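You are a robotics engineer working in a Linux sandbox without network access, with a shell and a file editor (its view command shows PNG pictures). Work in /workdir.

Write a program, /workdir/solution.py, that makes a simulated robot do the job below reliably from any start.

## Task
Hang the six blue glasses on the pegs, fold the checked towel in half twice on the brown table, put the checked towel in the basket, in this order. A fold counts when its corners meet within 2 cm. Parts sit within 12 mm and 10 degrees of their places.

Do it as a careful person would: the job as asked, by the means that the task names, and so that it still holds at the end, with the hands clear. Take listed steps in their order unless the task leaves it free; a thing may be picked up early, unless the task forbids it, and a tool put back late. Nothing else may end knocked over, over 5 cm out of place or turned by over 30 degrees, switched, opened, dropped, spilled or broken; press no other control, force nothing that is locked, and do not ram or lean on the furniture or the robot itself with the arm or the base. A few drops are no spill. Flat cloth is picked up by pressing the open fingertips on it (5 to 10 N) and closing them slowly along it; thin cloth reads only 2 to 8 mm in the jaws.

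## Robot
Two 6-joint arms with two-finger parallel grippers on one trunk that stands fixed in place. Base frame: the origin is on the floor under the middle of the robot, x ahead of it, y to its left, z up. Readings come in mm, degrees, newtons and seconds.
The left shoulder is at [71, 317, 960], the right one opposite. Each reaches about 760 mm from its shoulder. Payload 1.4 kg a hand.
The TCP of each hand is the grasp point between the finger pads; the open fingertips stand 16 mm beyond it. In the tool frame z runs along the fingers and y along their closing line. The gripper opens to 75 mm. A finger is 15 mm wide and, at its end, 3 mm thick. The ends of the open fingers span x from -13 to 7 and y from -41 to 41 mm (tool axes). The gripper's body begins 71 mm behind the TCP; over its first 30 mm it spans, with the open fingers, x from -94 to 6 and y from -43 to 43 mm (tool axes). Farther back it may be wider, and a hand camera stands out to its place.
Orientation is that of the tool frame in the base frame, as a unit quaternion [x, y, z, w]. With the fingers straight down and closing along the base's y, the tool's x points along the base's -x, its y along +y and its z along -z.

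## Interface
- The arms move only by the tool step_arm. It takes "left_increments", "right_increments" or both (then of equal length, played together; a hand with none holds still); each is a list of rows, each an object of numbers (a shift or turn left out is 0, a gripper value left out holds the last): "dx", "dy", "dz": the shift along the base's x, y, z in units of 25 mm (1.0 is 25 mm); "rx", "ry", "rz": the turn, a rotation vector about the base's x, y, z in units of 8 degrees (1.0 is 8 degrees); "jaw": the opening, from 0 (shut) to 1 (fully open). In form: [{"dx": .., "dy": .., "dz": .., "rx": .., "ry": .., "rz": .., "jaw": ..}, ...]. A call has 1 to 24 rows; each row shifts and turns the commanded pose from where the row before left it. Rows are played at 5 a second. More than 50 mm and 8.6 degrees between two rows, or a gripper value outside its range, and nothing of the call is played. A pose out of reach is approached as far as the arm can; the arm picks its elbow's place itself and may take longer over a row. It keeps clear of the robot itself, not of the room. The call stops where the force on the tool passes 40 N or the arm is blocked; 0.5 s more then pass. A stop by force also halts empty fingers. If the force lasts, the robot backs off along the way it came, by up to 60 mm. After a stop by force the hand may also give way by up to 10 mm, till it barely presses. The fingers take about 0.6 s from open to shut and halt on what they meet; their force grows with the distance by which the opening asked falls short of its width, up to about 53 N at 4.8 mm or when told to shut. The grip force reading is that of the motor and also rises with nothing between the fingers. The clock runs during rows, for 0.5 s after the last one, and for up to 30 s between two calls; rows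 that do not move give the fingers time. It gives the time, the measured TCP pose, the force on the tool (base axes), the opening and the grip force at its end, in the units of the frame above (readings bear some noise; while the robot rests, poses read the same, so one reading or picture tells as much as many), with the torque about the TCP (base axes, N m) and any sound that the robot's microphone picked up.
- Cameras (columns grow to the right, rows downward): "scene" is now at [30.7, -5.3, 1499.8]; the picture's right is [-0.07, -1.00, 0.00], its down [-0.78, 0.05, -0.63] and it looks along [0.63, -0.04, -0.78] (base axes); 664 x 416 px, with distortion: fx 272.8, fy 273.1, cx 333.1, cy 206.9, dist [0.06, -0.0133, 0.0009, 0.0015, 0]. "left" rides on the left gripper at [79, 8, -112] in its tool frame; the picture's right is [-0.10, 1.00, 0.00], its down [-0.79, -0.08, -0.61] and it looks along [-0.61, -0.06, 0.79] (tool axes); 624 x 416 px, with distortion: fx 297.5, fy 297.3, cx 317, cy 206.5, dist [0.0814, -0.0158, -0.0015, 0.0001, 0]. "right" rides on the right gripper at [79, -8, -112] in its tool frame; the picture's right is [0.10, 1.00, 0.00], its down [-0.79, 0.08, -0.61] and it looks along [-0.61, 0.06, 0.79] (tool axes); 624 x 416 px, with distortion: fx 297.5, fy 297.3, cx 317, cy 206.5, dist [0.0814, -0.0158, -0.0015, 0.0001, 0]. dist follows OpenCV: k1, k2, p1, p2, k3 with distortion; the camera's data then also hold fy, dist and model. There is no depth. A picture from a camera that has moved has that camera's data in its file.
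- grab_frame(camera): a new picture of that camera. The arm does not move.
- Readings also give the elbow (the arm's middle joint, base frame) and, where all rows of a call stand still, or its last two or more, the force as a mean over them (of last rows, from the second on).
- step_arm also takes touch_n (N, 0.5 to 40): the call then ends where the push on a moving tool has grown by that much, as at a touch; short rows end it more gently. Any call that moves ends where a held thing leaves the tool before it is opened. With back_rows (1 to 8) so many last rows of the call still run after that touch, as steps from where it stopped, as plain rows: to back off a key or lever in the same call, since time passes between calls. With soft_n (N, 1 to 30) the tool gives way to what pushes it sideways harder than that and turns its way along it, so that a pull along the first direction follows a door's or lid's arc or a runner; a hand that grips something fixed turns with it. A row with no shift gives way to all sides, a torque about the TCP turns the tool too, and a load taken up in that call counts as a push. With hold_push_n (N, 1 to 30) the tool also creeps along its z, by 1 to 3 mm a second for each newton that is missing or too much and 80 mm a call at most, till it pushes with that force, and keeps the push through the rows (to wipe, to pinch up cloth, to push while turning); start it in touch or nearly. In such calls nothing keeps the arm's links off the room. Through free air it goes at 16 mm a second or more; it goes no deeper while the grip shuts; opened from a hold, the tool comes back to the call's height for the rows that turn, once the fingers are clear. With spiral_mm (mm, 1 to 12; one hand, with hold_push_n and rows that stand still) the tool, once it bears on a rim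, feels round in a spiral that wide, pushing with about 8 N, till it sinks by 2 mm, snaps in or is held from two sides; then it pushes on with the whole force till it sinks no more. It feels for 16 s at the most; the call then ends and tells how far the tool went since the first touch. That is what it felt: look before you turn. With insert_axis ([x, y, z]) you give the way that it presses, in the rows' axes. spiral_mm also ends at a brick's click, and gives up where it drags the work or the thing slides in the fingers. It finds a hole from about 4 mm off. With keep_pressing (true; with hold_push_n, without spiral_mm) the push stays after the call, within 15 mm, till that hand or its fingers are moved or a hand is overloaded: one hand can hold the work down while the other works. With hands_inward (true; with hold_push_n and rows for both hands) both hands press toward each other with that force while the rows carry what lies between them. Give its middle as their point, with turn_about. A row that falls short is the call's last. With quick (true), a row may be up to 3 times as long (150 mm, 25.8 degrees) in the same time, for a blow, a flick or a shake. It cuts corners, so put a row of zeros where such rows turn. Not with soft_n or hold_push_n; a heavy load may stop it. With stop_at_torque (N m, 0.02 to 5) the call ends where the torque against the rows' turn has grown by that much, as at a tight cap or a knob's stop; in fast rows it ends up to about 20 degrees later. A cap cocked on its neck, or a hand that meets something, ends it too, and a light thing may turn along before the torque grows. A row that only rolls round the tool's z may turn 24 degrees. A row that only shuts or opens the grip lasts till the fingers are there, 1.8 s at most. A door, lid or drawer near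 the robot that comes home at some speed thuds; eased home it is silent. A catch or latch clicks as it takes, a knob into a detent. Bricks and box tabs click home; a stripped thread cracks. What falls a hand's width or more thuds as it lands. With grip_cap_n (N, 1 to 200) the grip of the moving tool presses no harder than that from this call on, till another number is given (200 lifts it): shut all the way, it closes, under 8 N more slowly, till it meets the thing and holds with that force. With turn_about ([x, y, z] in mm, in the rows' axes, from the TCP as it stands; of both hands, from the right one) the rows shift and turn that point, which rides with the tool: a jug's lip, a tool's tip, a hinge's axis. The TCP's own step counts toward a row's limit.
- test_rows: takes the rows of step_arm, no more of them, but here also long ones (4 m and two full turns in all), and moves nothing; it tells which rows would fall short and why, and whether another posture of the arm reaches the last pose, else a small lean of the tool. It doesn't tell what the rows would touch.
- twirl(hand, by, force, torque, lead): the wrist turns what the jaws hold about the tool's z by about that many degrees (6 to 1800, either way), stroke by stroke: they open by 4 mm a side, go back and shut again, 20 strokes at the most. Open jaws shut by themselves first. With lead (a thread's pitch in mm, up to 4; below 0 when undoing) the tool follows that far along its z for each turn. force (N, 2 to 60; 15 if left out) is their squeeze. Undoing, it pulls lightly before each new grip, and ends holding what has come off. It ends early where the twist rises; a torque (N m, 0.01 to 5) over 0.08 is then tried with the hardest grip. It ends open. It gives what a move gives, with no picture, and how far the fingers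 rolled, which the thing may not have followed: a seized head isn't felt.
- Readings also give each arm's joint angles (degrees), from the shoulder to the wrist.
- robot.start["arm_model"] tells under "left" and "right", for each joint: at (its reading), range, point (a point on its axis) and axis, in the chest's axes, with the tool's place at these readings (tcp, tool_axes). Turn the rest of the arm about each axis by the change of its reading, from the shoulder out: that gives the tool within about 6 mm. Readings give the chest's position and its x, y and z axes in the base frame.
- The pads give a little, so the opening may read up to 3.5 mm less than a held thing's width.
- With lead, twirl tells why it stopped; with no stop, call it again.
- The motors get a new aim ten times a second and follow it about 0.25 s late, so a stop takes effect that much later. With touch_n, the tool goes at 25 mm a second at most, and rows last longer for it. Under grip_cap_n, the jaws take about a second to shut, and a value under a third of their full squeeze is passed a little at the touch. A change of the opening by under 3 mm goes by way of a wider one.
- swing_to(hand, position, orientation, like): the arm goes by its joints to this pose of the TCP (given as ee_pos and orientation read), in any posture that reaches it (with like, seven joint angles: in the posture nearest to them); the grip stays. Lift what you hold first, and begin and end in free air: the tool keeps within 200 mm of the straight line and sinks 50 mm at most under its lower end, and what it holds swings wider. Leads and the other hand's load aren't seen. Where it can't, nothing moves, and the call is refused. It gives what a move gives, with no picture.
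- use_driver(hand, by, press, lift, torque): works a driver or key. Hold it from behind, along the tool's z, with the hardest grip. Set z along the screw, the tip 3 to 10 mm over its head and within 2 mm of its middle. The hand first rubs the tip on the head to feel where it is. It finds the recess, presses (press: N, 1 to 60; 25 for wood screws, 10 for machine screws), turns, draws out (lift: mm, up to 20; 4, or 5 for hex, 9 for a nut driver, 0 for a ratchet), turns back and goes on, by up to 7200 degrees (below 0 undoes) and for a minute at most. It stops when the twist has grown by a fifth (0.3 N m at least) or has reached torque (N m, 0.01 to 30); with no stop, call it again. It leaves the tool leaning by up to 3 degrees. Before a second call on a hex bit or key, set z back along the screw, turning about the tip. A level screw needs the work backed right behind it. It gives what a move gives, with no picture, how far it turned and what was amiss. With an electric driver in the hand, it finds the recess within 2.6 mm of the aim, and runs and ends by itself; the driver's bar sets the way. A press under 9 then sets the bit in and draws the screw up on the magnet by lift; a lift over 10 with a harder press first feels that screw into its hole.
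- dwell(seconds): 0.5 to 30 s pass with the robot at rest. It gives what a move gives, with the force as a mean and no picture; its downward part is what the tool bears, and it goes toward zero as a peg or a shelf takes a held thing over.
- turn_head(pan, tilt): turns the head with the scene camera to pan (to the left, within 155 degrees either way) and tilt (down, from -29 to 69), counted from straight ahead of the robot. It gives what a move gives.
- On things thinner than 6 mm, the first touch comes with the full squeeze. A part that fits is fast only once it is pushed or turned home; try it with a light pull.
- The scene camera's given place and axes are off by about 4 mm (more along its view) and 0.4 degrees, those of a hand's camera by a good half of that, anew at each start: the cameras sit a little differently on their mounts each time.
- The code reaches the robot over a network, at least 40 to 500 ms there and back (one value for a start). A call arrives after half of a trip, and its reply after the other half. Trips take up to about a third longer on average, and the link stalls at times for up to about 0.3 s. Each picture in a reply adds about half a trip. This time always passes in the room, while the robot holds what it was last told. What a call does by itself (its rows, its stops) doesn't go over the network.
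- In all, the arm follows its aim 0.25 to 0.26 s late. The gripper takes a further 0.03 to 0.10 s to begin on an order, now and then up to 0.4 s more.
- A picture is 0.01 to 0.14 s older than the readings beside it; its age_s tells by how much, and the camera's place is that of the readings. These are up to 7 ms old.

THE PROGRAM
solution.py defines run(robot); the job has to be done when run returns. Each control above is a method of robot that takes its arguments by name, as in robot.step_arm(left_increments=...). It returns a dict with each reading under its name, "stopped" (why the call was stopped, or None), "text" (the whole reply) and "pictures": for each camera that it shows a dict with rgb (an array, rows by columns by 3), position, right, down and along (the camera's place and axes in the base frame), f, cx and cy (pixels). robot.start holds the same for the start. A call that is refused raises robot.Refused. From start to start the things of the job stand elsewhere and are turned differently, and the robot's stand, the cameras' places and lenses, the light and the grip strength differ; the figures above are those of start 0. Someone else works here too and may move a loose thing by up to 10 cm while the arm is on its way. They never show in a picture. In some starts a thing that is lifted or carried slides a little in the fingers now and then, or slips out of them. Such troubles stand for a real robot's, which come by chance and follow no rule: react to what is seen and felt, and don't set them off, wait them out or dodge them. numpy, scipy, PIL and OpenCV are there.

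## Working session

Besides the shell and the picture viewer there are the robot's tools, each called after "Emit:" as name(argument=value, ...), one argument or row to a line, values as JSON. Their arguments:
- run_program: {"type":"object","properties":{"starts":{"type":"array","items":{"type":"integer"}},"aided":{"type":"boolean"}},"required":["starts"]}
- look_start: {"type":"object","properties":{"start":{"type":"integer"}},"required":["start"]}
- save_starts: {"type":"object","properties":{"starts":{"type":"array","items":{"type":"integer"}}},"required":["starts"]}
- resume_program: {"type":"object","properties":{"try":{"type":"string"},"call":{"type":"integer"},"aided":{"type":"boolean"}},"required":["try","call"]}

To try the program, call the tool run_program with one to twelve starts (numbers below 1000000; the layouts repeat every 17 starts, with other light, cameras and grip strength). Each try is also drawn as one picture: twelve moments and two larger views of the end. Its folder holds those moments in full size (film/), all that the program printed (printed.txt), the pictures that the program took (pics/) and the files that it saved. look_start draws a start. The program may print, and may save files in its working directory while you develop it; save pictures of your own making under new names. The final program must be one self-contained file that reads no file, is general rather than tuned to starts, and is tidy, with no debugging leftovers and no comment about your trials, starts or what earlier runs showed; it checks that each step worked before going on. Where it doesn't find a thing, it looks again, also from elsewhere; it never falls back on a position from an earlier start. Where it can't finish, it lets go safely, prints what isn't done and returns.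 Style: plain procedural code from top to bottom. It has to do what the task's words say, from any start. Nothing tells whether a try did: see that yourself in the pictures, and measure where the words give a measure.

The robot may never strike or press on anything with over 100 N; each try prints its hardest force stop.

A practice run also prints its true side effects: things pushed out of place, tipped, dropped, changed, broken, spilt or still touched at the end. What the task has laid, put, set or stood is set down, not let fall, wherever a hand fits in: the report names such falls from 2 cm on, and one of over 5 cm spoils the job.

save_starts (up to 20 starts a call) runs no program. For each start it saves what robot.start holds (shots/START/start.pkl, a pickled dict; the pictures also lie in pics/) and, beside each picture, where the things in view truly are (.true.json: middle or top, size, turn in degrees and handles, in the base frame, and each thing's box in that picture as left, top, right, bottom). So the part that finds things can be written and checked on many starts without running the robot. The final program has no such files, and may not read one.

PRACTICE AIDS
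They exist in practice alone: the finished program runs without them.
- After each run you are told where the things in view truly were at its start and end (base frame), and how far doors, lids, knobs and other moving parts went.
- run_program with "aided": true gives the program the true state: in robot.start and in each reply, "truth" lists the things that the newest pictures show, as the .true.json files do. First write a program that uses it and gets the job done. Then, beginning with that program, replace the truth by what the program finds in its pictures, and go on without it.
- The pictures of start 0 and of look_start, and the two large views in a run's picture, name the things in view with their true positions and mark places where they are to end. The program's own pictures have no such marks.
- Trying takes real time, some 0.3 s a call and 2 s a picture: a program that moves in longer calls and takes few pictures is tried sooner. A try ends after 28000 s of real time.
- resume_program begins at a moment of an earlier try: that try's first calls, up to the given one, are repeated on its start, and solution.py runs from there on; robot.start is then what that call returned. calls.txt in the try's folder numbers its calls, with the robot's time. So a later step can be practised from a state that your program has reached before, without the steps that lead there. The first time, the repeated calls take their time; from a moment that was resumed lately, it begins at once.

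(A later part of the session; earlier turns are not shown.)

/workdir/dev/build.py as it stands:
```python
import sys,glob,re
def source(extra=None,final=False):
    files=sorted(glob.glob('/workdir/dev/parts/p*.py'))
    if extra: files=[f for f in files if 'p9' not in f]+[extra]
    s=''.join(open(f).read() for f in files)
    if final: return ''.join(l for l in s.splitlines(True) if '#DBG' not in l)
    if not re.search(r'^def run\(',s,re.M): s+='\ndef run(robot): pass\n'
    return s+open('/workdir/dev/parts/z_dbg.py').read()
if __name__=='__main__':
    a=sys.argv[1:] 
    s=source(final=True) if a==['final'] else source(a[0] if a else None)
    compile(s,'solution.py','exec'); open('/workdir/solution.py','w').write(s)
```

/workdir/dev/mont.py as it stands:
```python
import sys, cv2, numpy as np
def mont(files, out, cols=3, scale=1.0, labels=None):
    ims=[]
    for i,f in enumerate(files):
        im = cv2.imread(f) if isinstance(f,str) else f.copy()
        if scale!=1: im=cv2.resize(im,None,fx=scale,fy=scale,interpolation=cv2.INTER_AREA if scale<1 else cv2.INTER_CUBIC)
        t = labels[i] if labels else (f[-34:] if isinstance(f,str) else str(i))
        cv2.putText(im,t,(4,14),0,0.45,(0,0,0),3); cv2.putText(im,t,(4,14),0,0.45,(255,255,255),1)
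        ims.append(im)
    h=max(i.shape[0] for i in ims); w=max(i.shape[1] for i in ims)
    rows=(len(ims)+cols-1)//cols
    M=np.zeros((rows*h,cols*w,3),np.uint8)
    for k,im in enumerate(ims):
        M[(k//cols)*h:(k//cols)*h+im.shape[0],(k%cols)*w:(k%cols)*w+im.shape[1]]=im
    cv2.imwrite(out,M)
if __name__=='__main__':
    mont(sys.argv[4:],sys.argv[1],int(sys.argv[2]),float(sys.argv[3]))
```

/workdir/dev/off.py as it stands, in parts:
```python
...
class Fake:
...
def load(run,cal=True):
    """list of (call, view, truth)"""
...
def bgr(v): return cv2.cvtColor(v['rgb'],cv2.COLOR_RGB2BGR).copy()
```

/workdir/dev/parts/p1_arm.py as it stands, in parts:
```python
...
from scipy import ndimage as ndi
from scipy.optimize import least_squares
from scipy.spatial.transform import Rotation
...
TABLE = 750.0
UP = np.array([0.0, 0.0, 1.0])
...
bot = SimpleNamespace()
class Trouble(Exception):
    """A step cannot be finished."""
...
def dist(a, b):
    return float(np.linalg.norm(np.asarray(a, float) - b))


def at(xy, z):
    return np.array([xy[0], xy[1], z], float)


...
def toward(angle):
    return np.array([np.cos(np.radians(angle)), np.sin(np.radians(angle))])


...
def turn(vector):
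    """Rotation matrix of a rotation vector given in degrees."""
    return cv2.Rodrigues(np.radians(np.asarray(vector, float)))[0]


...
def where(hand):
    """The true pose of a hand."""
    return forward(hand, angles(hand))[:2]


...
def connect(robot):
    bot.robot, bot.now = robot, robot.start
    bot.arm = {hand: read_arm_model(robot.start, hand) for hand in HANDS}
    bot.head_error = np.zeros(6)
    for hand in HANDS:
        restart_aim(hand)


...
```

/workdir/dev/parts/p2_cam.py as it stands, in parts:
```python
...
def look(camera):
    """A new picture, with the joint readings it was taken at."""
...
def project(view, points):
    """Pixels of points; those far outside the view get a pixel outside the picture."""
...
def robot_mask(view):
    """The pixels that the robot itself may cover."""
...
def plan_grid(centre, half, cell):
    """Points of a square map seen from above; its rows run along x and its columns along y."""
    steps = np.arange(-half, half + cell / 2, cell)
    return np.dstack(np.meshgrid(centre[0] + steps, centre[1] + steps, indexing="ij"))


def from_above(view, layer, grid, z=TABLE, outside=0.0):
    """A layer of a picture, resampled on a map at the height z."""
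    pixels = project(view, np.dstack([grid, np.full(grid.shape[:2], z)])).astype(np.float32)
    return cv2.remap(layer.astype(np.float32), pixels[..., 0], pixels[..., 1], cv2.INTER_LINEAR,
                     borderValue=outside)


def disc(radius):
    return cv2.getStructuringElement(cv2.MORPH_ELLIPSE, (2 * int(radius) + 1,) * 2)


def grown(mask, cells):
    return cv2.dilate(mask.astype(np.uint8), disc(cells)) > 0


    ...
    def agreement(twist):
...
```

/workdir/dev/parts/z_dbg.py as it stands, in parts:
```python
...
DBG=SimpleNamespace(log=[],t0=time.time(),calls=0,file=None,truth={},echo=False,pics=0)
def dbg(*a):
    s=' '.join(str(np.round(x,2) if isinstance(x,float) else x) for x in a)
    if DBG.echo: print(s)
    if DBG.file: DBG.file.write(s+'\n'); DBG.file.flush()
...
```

View /workdir/dev/m1.png

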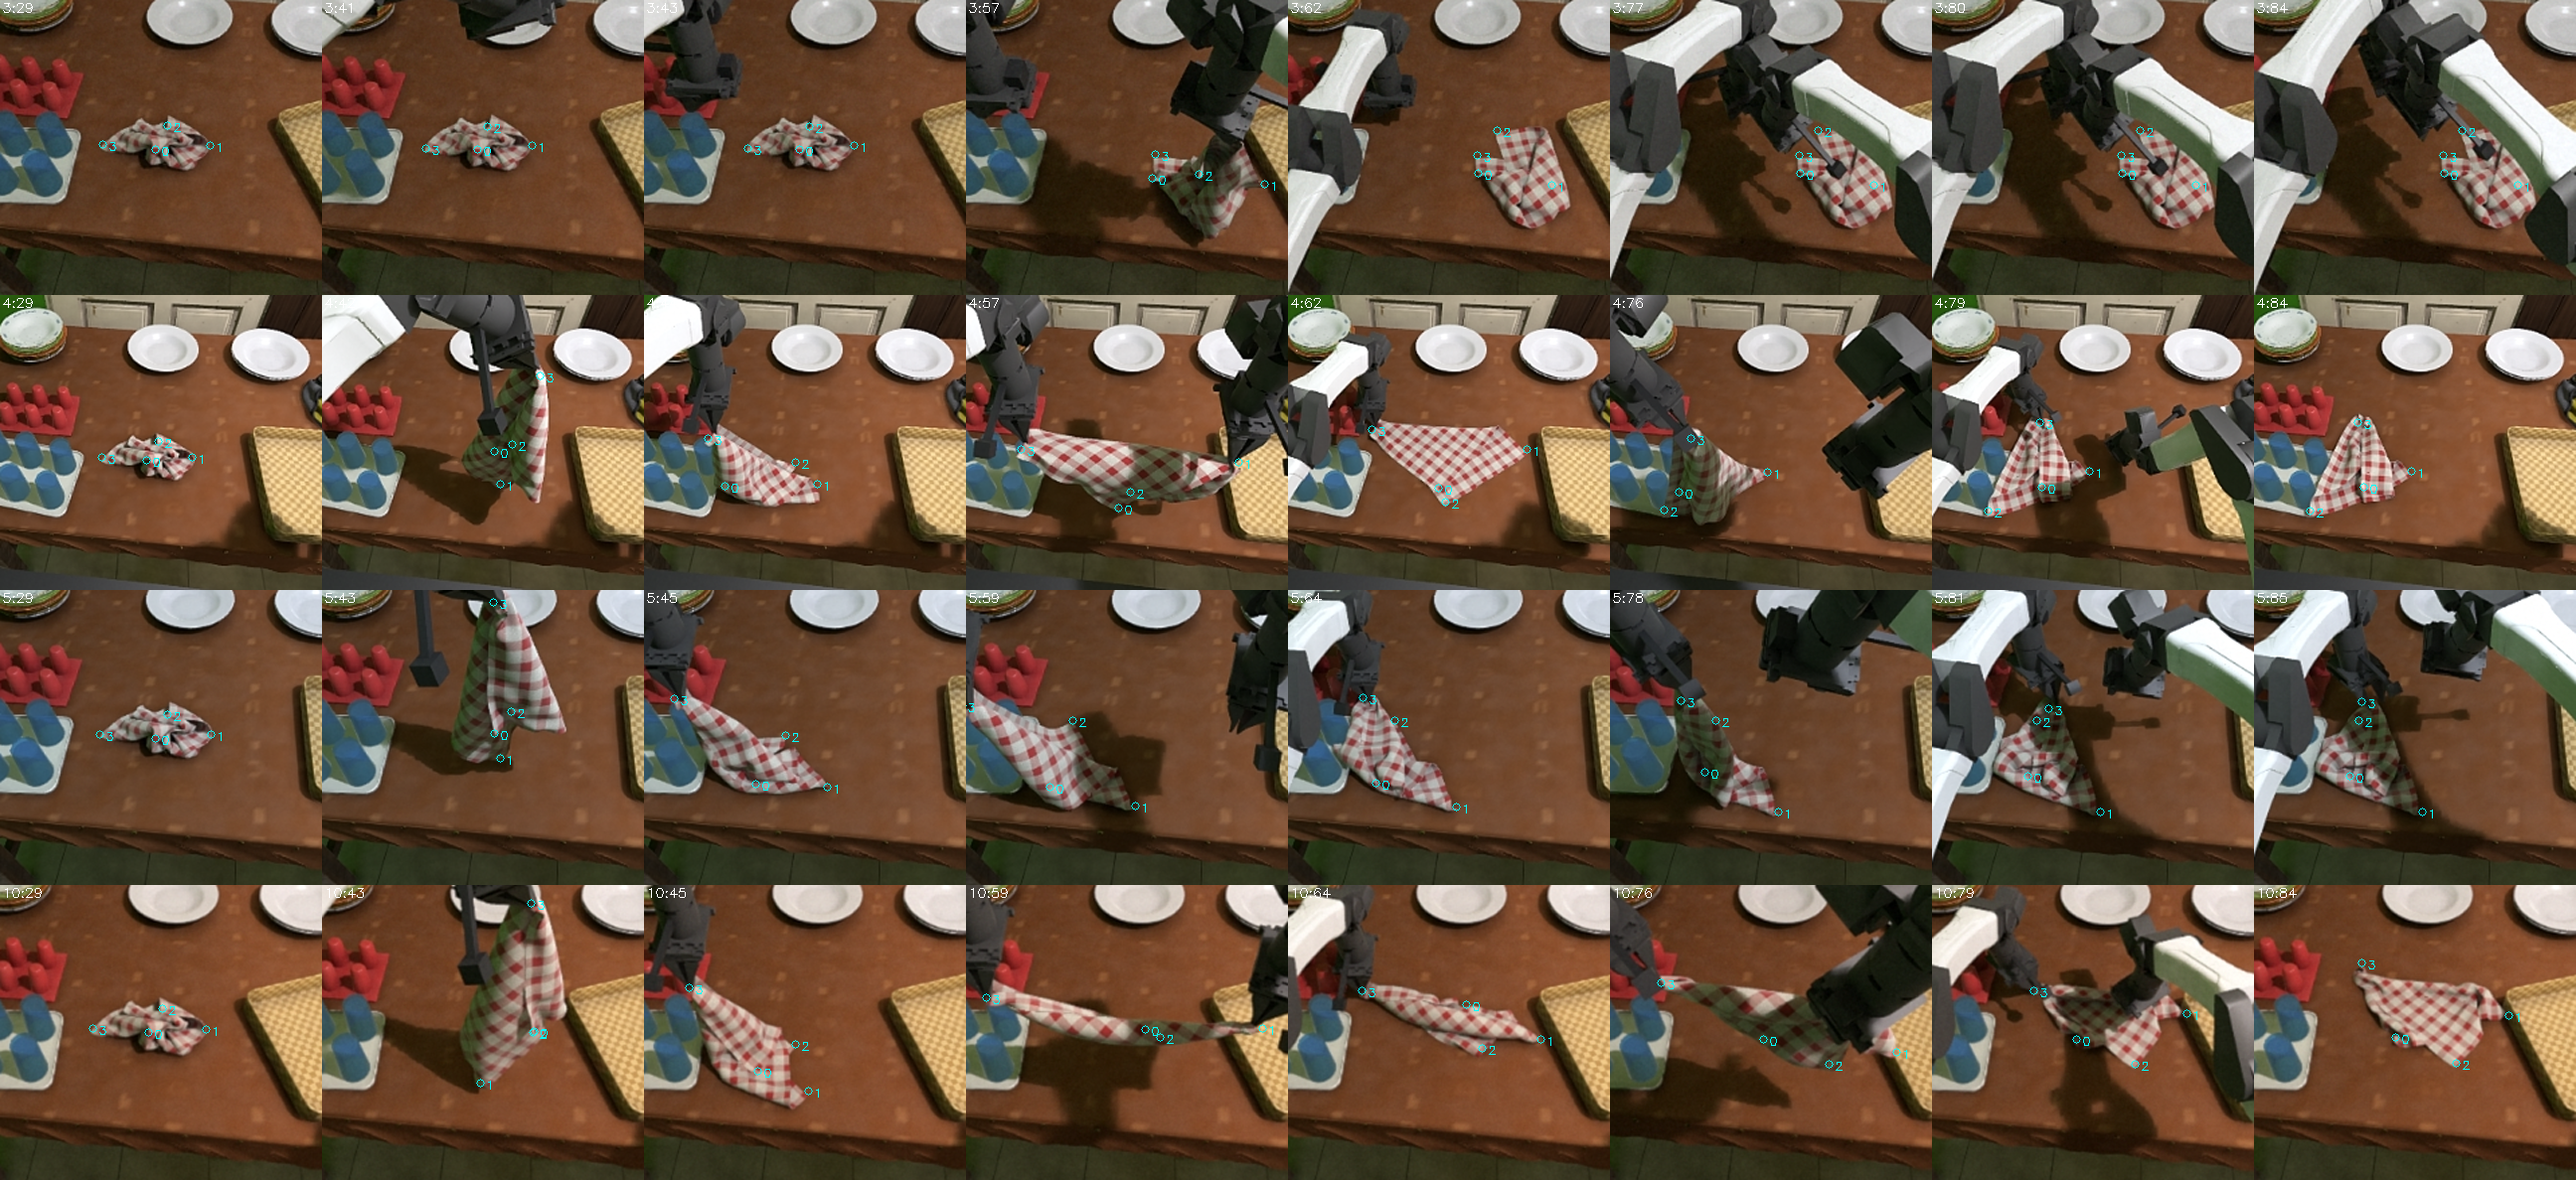

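```bash
cd /workdir/dev; cat > t_lane.py <<'E'
from off import *
ims=[]
for s in (0,7,9,12,3,4,5,10):
    V=load(f'007_start{s}'); v=[v for v in V if v['name']=='scene'][1]
    grid=plan_grid((500,50),450,3.0); u,vv=v['u'],v['v']
    im=from_above(v,bgr(v),grid).astype(np.uint8)
    L=v['light']
    ch=np.dstack([np.clip((vv+0.44)*400+128,0,255),np.clip(L[...,1]*128,0,255),np.clip((u-0.41)*400+128,0,255)])
    ims+= [im[::-1,::-1].copy(), from_above(v,ch,grid).astype(np.uint8)[::-1,::-1].copy()]
mont(ims,'m1.png',4,1.3)
E
python3 t_lane.py
```

```text
(no output)
```

View /workdir/dev/m1.png

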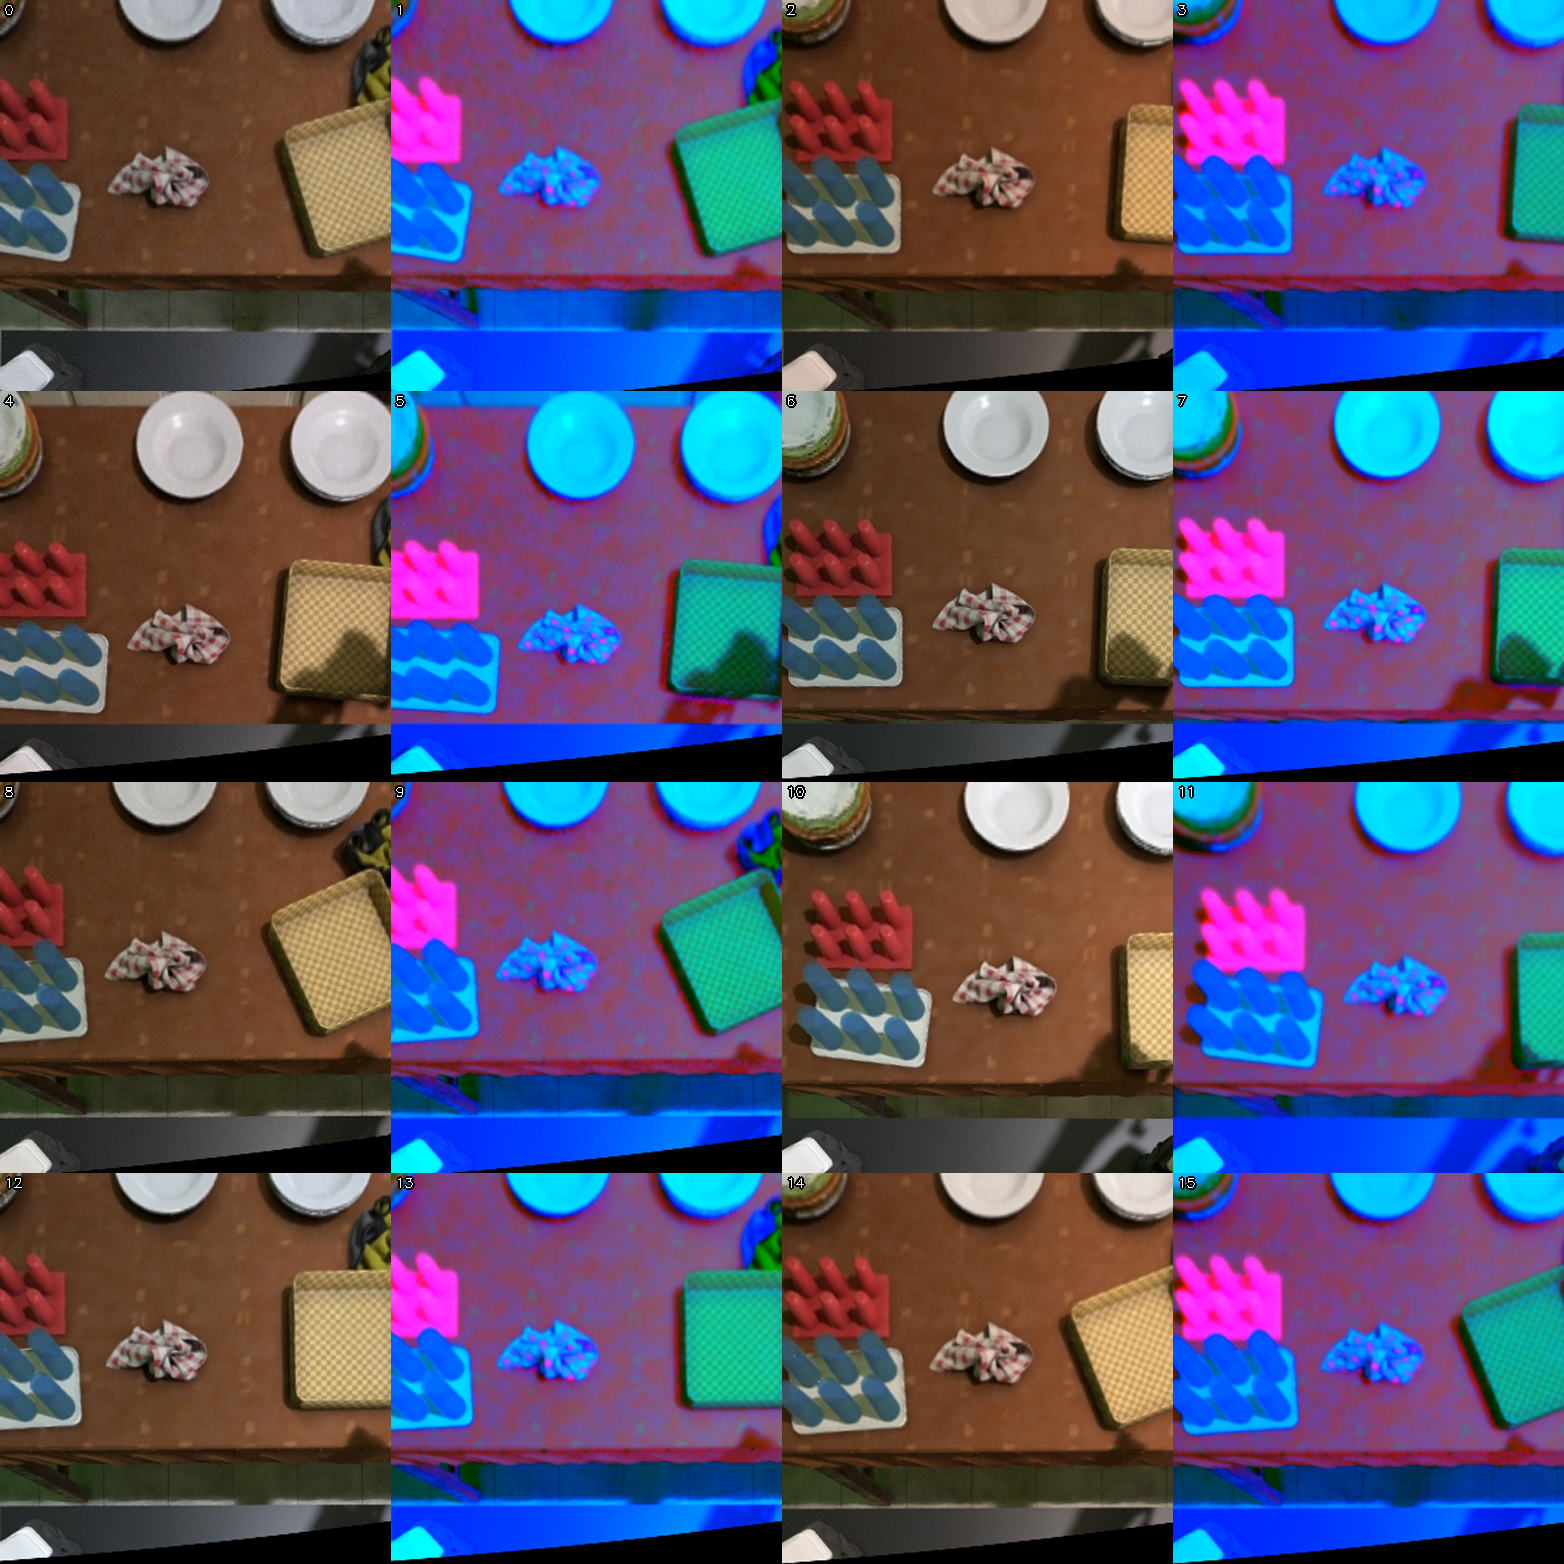

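```bash
cd /workdir/dev; cat > parts/p3_glass.py <<'E'


# ---------------------------------------------------------------- seeing the glasses and the stand

GLASS = ((28.4, 0.0), (25.45, 47.5), (22.5, 95.0))      # radius at each height, rim down
PEG = ((21.7, 0.0), (15.0, 64.0), (11.0, 69.0))
PLATE = TABLE + 6
RING = np.array([at(toward(angle), 0) for angle in range(0, 360, 15)])


def solid(foot, profile, axes=np.eye(3)):
    return foot + np.vstack([RING * radius + UP * height for radius, height in profile]) @ axes.T


def on_stand(stand, points):
    """Points given in the axes of the stand (x, y, turn), in the base frame."""
    return at(stand, PLATE) + np.array(points, float) @ turn([0, 0, stand[2]]).T


def pegs(stand):
    return on_stand(stand, list(itertools.product((-36.25, 36.25), (-72, 0, 72), [0])))


def stand_solids(stand):
    plate = on_stand(stand, list(itertools.product((-69.5, 69.5), np.linspace(-110, 110, 4), (-6, 0))))
    return [plate] + [solid(peg, PEG) for peg in pegs(stand)]


def paint(view, solids):
    """The pixels that these convex solids cover."""
    mask = np.zeros(view["u"].shape, np.uint8)
    for points in solids:
        X = (points - view["place"]) @ view["axes"].T
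        points = points[np.hypot(X[:, 0], X[:, 1]) < 1.8 * X[:, 2]]
        if len(points) > 5:
            hull = cv2.convexHull(project(view, points).astype(np.float32))[:, 0]
            out = hull - hull.mean(0)
            hull -= 0.5 * out / (np.linalg.norm(out, axis=1)[:, None] + 1e-6)
            cv2.fillConvexPoly(mask, np.round(hull * 16).astype(np.int32), 1, shift=4)
    return mask


def evidence(view):
    """For each pixel, from -1 to 1, whether it shows a blue glass and whether the red stand."""
    u, v, free = view["u"], view["v"], ~robot_mask(view)
    blue = np.clip((v - u - 0.12) / 0.2, -1, 1)
    blue = np.where(view["light"][..., 2] > 0.25, blue, np.minimum(blue, -0.3))
    red = np.clip(np.minimum(u - 0.55, u + v - 0.28) / 0.12, -1, 1)
    return (blue * free).astype(np.float32), (red * (free & ~grown(blue > 0, 2))).astype(np.float32)


def fit(view, layer, solids_of, guess, spread):
    """The values near guess whose solids best cover the layer, and their share of agreement."""
    guess, spread = np.array(guess, float), np.array(spread, float)
    size = np.sqrt(paint(view, solids_of(guess)).sum() + 100.0)

    def cost(x):
        mask = paint(view, solids_of(guess + x * spread))
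        return 0.3 * x @ x - cv2.mean(layer, mask)[0] * cv2.countNonZero(mask) / size

    x = np.zeros(len(guess))
    for step in (0.8, -0.3):
        simplex = x + np.vstack([0 * x, step * np.eye(len(x))])
        x = minimize(cost, x, method="Nelder-Mead",
                     options=dict(initial_simplex=simplex, xatol=0.03, fatol=0.05, maxfev=120)).x
    under = layer[paint(view, solids_of(guess + x * spread)) > 0]
    return guess + x * spread, float(under.sum() / (np.abs(under).sum() + 0.15 * len(under) + 20))


def fit_glass(view, blue, guess, others, spread=10):
    """Foot of the glass near guess, and how well it agrees with the picture."""
    layer = np.where(paint(view, [solid(foot, GLASS) for foot in others]) > 0, np.minimum(blue, 0), blue)
    xy, share = fit(view, layer, lambda xy: [solid(at(xy, guess[2]), GLASS)], guess[:2], (spread, spread))
    return at(xy, guess[2]), share


def find_stand(view, red):
    grid = plan_grid((550, 300), 400, 4.0)
    cover = cv2.blur(from_above(view, red, grid, PLATE), (55, 35))
    xy = grid[np.unravel_index(cover.argmax(), cover.shape)]
    guesses = [np.r_[xy, angle] for angle in (0, 60, -60)] + ([bot.stand] if hasattr(bot, "stand") else [])
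    fits = [fit(view, red, stand_solids, guess, (25, 25, 15)) for guess in guesses]
    return max(fits, key=lambda found: red[paint(view, stand_solids(found[0])) > 0].sum())


def find_glasses(view, blue, known):
    """Feet of all glasses that stand in view, beginning with the known ones."""
    grid, glasses = plan_grid((550, 250), 450, 3.0), list(known)
    while len(glasses) < 6:
        layer = np.where(paint(view, [solid(foot, GLASS) for foot in glasses]) > 0, np.minimum(blue, 0), blue)
        score = sum(cv2.filter2D(from_above(view, layer, grid, TABLE + 4 + height), -1,
                                 disc(radius / 3) / disc(radius / 3).sum()) for radius, height in GLASS)
        for foot in glasses:
            score[np.linalg.norm(grid - foot[:2], axis=2) < 45] = -1
        if score.max() < 0.5:
            break
        glasses.append(at(grid[np.unravel_index(score.argmax(), score.shape)], TABLE + 4))
        for i in 2 * list(range(len(glasses) - 1, len(known) - 1, -1)):
            if dist(glasses[i], glasses[-1]) < 140:
                glasses[i] = fit_glass(view, blue, glasses[i], glasses[:i] + glasses[i + 1:], 20)[0]
    return glasses


def glass_scene():
    """The loose glasses and the numbers of the pegs that bear one."""
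    park(["left"])
    view = look("scene")
    blue, red = evidence(view)
    bot.stand, share = find_stand(view, red)
    if share < 0.3:
        raise Trouble("the stand is not to be seen")
    places = pegs(bot.stand)
    taken = []
    for i, peg in enumerate(places):
        tops = project(view, solid(peg, ((16, 95), (8, 95), (12, 60)))).round().astype(int)
        under = blue[np.clip(tops[:, 1], 0, len(blue) - 1), np.clip(tops[:, 0], 0, blue.shape[1] - 1)]
        if (under > 0).mean() > 0.85:
            taken.append(i)
    loose = find_glasses(view, blue, places[taken])[len(taken):]
    dbg("scene: stand", bot.stand, share, "taken", taken, "loose", np.array(loose).tolist() and np.array(loose)[:, :2].round().tolist())  #DBG
    return loose, taken
E
python3 - <<'E'
import re
p='/workdir/dev/parts/p1_arm.py'; s=open(p).read()
s=s.replace("from scipy.optimize import least_squares","from scipy.optimize import minimize")
open(p,'w').write(s)
E
cat > t_gl.py <<'E'
from off import *
import json
ims=[]
park=lambda *a:None
def start_view(s):
    st=pickle.load(open(f'/workdir/shots/{s}/start.pkl','rb')); connect(Fake(st)); bot.robot.pic=st['pictures']['scene']; return st
for s in range(17):
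    st=start_view(s)
    if hasattr(bot,'stand'): del bot.stand
    t=time.time(); loose,taken=glass_scene(); dt=time.time()-t
    v=look('scene'); im=bgr(v); blue,red=evidence(v)
    try:
        G=np.array([t['centre'] for t in json.load(open(f'../shots/{s}/pics/000_scene.true.json'))['things'] if t['name']=='blue glass'])
        print(s,dt,[ (g[:2]-G[np.linalg.norm(G[:,:2]-g[:2],axis=1).argmin(),:2]).round().tolist() for g in loose])
    except Exception as e: pass
    c=project(v,at(bot.stand,800)-[100,0,0]).astype(int); k=2
    im=cv2.resize(im,None,fx=k,fy=k,interpolation=cv2.INTER_CUBIC)
    for B,col in [([solid(g,GLASS)],(0,255,255)) for g in loose]+[(stand_solids(bot.stand),(0,255,0))]:
        m=cv2.resize(paint(v,B),None,fx=k,fy=k,interpolation=cv2.INTER_NEAREST)
        cv2.drawContours(im,cv2.findContours(m,cv2.RETR_LIST,cv2.CHAIN_APPROX_NONE)[0],-1,col,1)
    x0,y0=max(0,c[0]-80)*k,max(0,c[1]-60)*k
    ims.append(im[y0:y0+140*k,x0:x0+160*k])
mont(ims,'m1.png',6,1)
E
python3 t_gl.py
```

```text
Traceback (most recent call last):
  File "/workdir/dev/t_gl.py", line 10, in <module>
    t=time.time(); loose,taken=glass_scene(); dt=time.time()-t
                               ~~~~~~~~~~~^^
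  File "sol", line 706, in glass_scene
  File "sol", line 579, in park
  File "sol", line 290, in travel
  File "sol", line 272, in follow
  File "sol", line 224, in send
AttributeError: 'Fake' object has no attribute 'step_arm'
```

View /workdir/dev/m1.png

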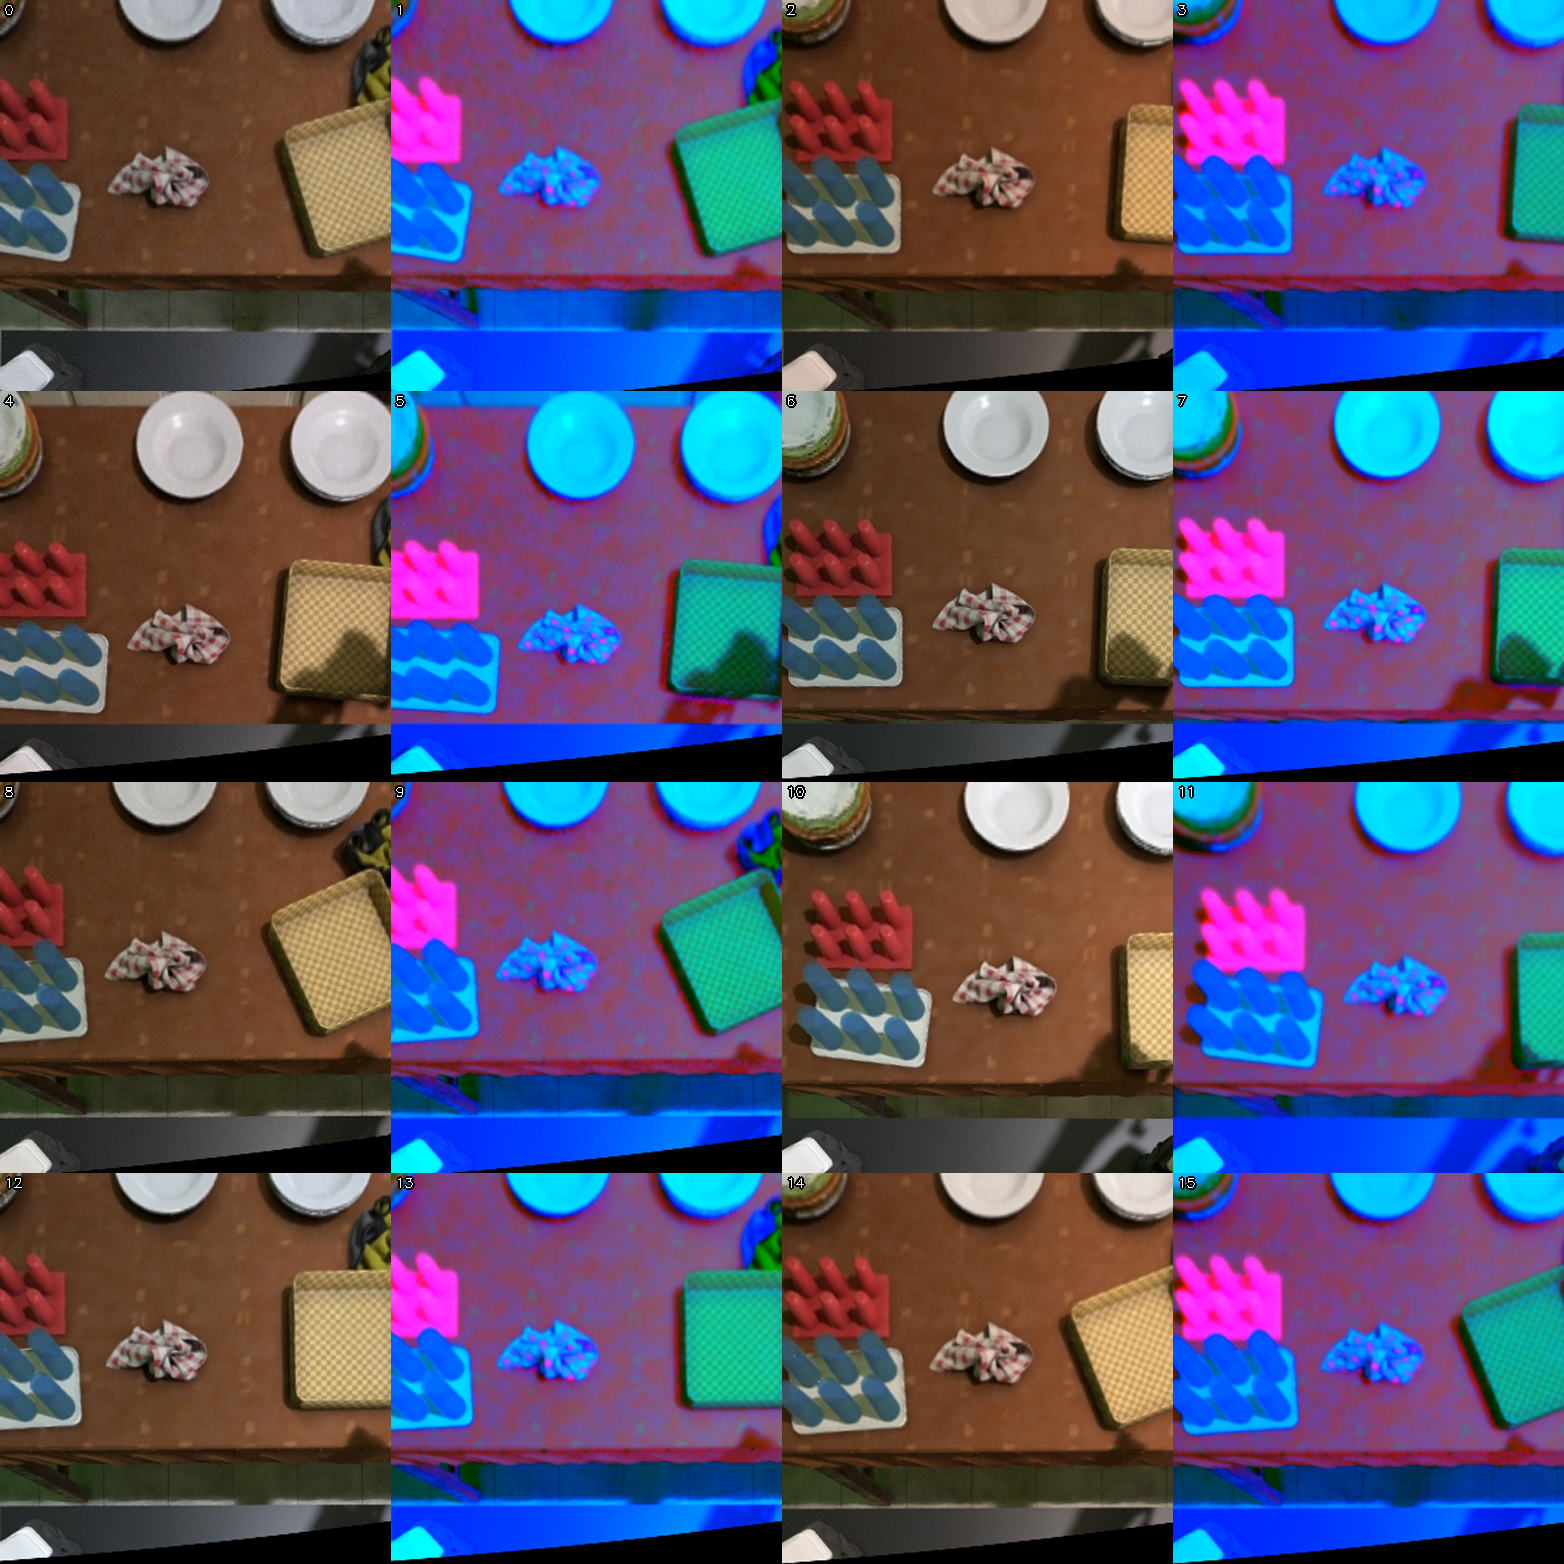

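```bash
cd /workdir/dev; python3 - <<'E'
p='parts/p3_glass.py'; s=open(p).read()
s=s.replace('''def glass_scene():
    """The loose glasses and the numbers of the pegs that bear one."""
    park(["left"])
    view = look("scene")
''','''def glass_scene(view):
    """The loose glasses and the numbers of the pegs that bear one."""
''')
open(p,'w').write(s)
E
sed -i 's/loose,taken=glass_scene()/loose,taken=glass_scene(look("scene"))/; /^park=/d' t_gl.py; python3 t_gl.py
```

```text
scene: stand [653.  454.5  -1.6] 0.86 taken [] loose [[411.0, 462.0], [396.0, 376.0], [481.0, 360.0], [494.0, 446.0], [422.0, 545.0], [510.0, 530.0]]
scene: stand [544.  461.9  -0.1] 0.86 taken [] loose [[305.0, 438.0], [306.0, 351.0], [392.0, 524.0], [392.0, 437.0], [303.0, 524.0], [394.0, 351.0]]
scene: stand [547.6 352.7  -0.5] 0.51 taken [] loose [[310.0, 340.0], [305.0, 253.0], [394.0, 249.0], [312.0, 425.0]]
scene: stand [650.6 465.3   0.3] 0.85 taken [] loose [[404.0, 432.0], [411.0, 345.0], [397.0, 518.0], [490.0, 436.0], [496.0, 348.0], [485.0, 524.0]]
3 0.7713344097137451 [[-2.0, 5.0], [-1.0, 5.0], [-3.0, 3.0], [-6.0, 2.0], [-6.0, 2.0], [-5.0, 3.0]]
scene: stand [599.9 314.1   0.1] 0.85 taken [] loose [[359.0, 301.0], [367.0, 385.0], [349.0, 213.0], [435.0, 202.0], [455.0, 376.0], [444.0, 290.0]]
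4 0.7009742259979248 [[1.0, 4.0], [-1.0, 1.0], [2.0, 3.0], [-2.0, 3.0], [-3.0, 3.0], [-3.0, 4.0]]
scene: stand [645.7 455.9   0.9] 0.85 taken [] loose [[402.0, 438.0], [408.0, 351.0], [396.0, 523.0], [494.0, 354.0], [488.0, 442.0], [484.0, 529.0]]
5 0.7307336330413818 [[-6.0, -6.0], [-4.0, -5.0], [-7.0, -9.0], [-8.0, -7.0], [-9.0, -7.0], [-9.0, -7.0]]
scene: stand [661.5 360.    0.2] 0.85 taken [] loose [[415.0, 362.0], [417.0, 274.0], [415.0, 449.0], [502.0, 360.0], [504.0, 448.0], [501.0, 272.0]]
scene: stand [649.4 357.1  -0.2] 0.83 taken [] loose [[413.0, 358.0], [414.0, 270.0], [410.0, 441.0], [497.0, 268.0], [495.0, 354.0], [498.0, 442.0]]
scene: stand [549.7 514.9   0.3] 0.86 taken [] loose [[310.0, 506.0], [397.0, 496.0], [390.0, 410.0], [302.0, 418.0], [406.0, 584.0], [317.0, 592.0]]
scene: stand [492.4 403.3   0.4] 0.85 taken [] loose [[252.0, 380.0], [247.0, 293.0], [335.0, 287.0], [340.0, 375.0], [345.0, 461.0], [256.0, 465.0]]
scene: stand [641.  359.2   0. ] 0.84 taken [] loose [[401.0, 342.0], [409.0, 256.0], [394.0, 426.0], [485.0, 344.0], [480.0, 431.0], [491.0, 259.0]]
10 0.7768006324768066 [[-6.0, 1.0], [-4.0, 2.0], [-7.0, -3.0], [-12.0, -3.0], [-11.0, -4.0], [-12.0, -1.0]]
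scene: stand [548.3 515.4   0.4] 0.86 taken [] loose [[312.0, 497.0], [306.0, 409.0], [398.0, 488.0], [392.0, 403.0], [404.0, 576.0], [315.0, 582.0]]
scene: stand [550.3 367.5  -0.1] 0.77 taken [] loose [[313.0, 364.0], [311.0, 450.0], [313.0, 275.0], [403.0, 276.0], [402.0, 364.0], [402.0, 451.0]]
scene: stand [656.5 311.8   0.1] 0.84 taken [] loose [[414.0, 225.0], [414.0, 313.0], [413.0, 400.0], [502.0, 399.0], [501.0, 311.0], [501.0, 224.0]]
scene: stand [558.  357.6   1.3] 0.62 taken [] loose [[320.0, 351.0], [316.0, 263.0], [407.0, 260.0], [322.0, 437.0], [410.0, 348.0], [413.0, 434.0]]
scene: stand [656.7 407.2   0.2] 0.84 taken [] loose [[419.0, 387.0], [428.0, 300.0], [410.0, 472.0], [503.0, 393.0], [497.0, 479.0], [514.0, 307.0]]
scene: stand [609.2 362.3  -0.2] 0.86 taken [] loose [[368.0, 332.0], [369.0, 243.0], [367.0, 419.0], [456.0, 418.0], [455.0, 241.0], [455.0, 329.0]]
```

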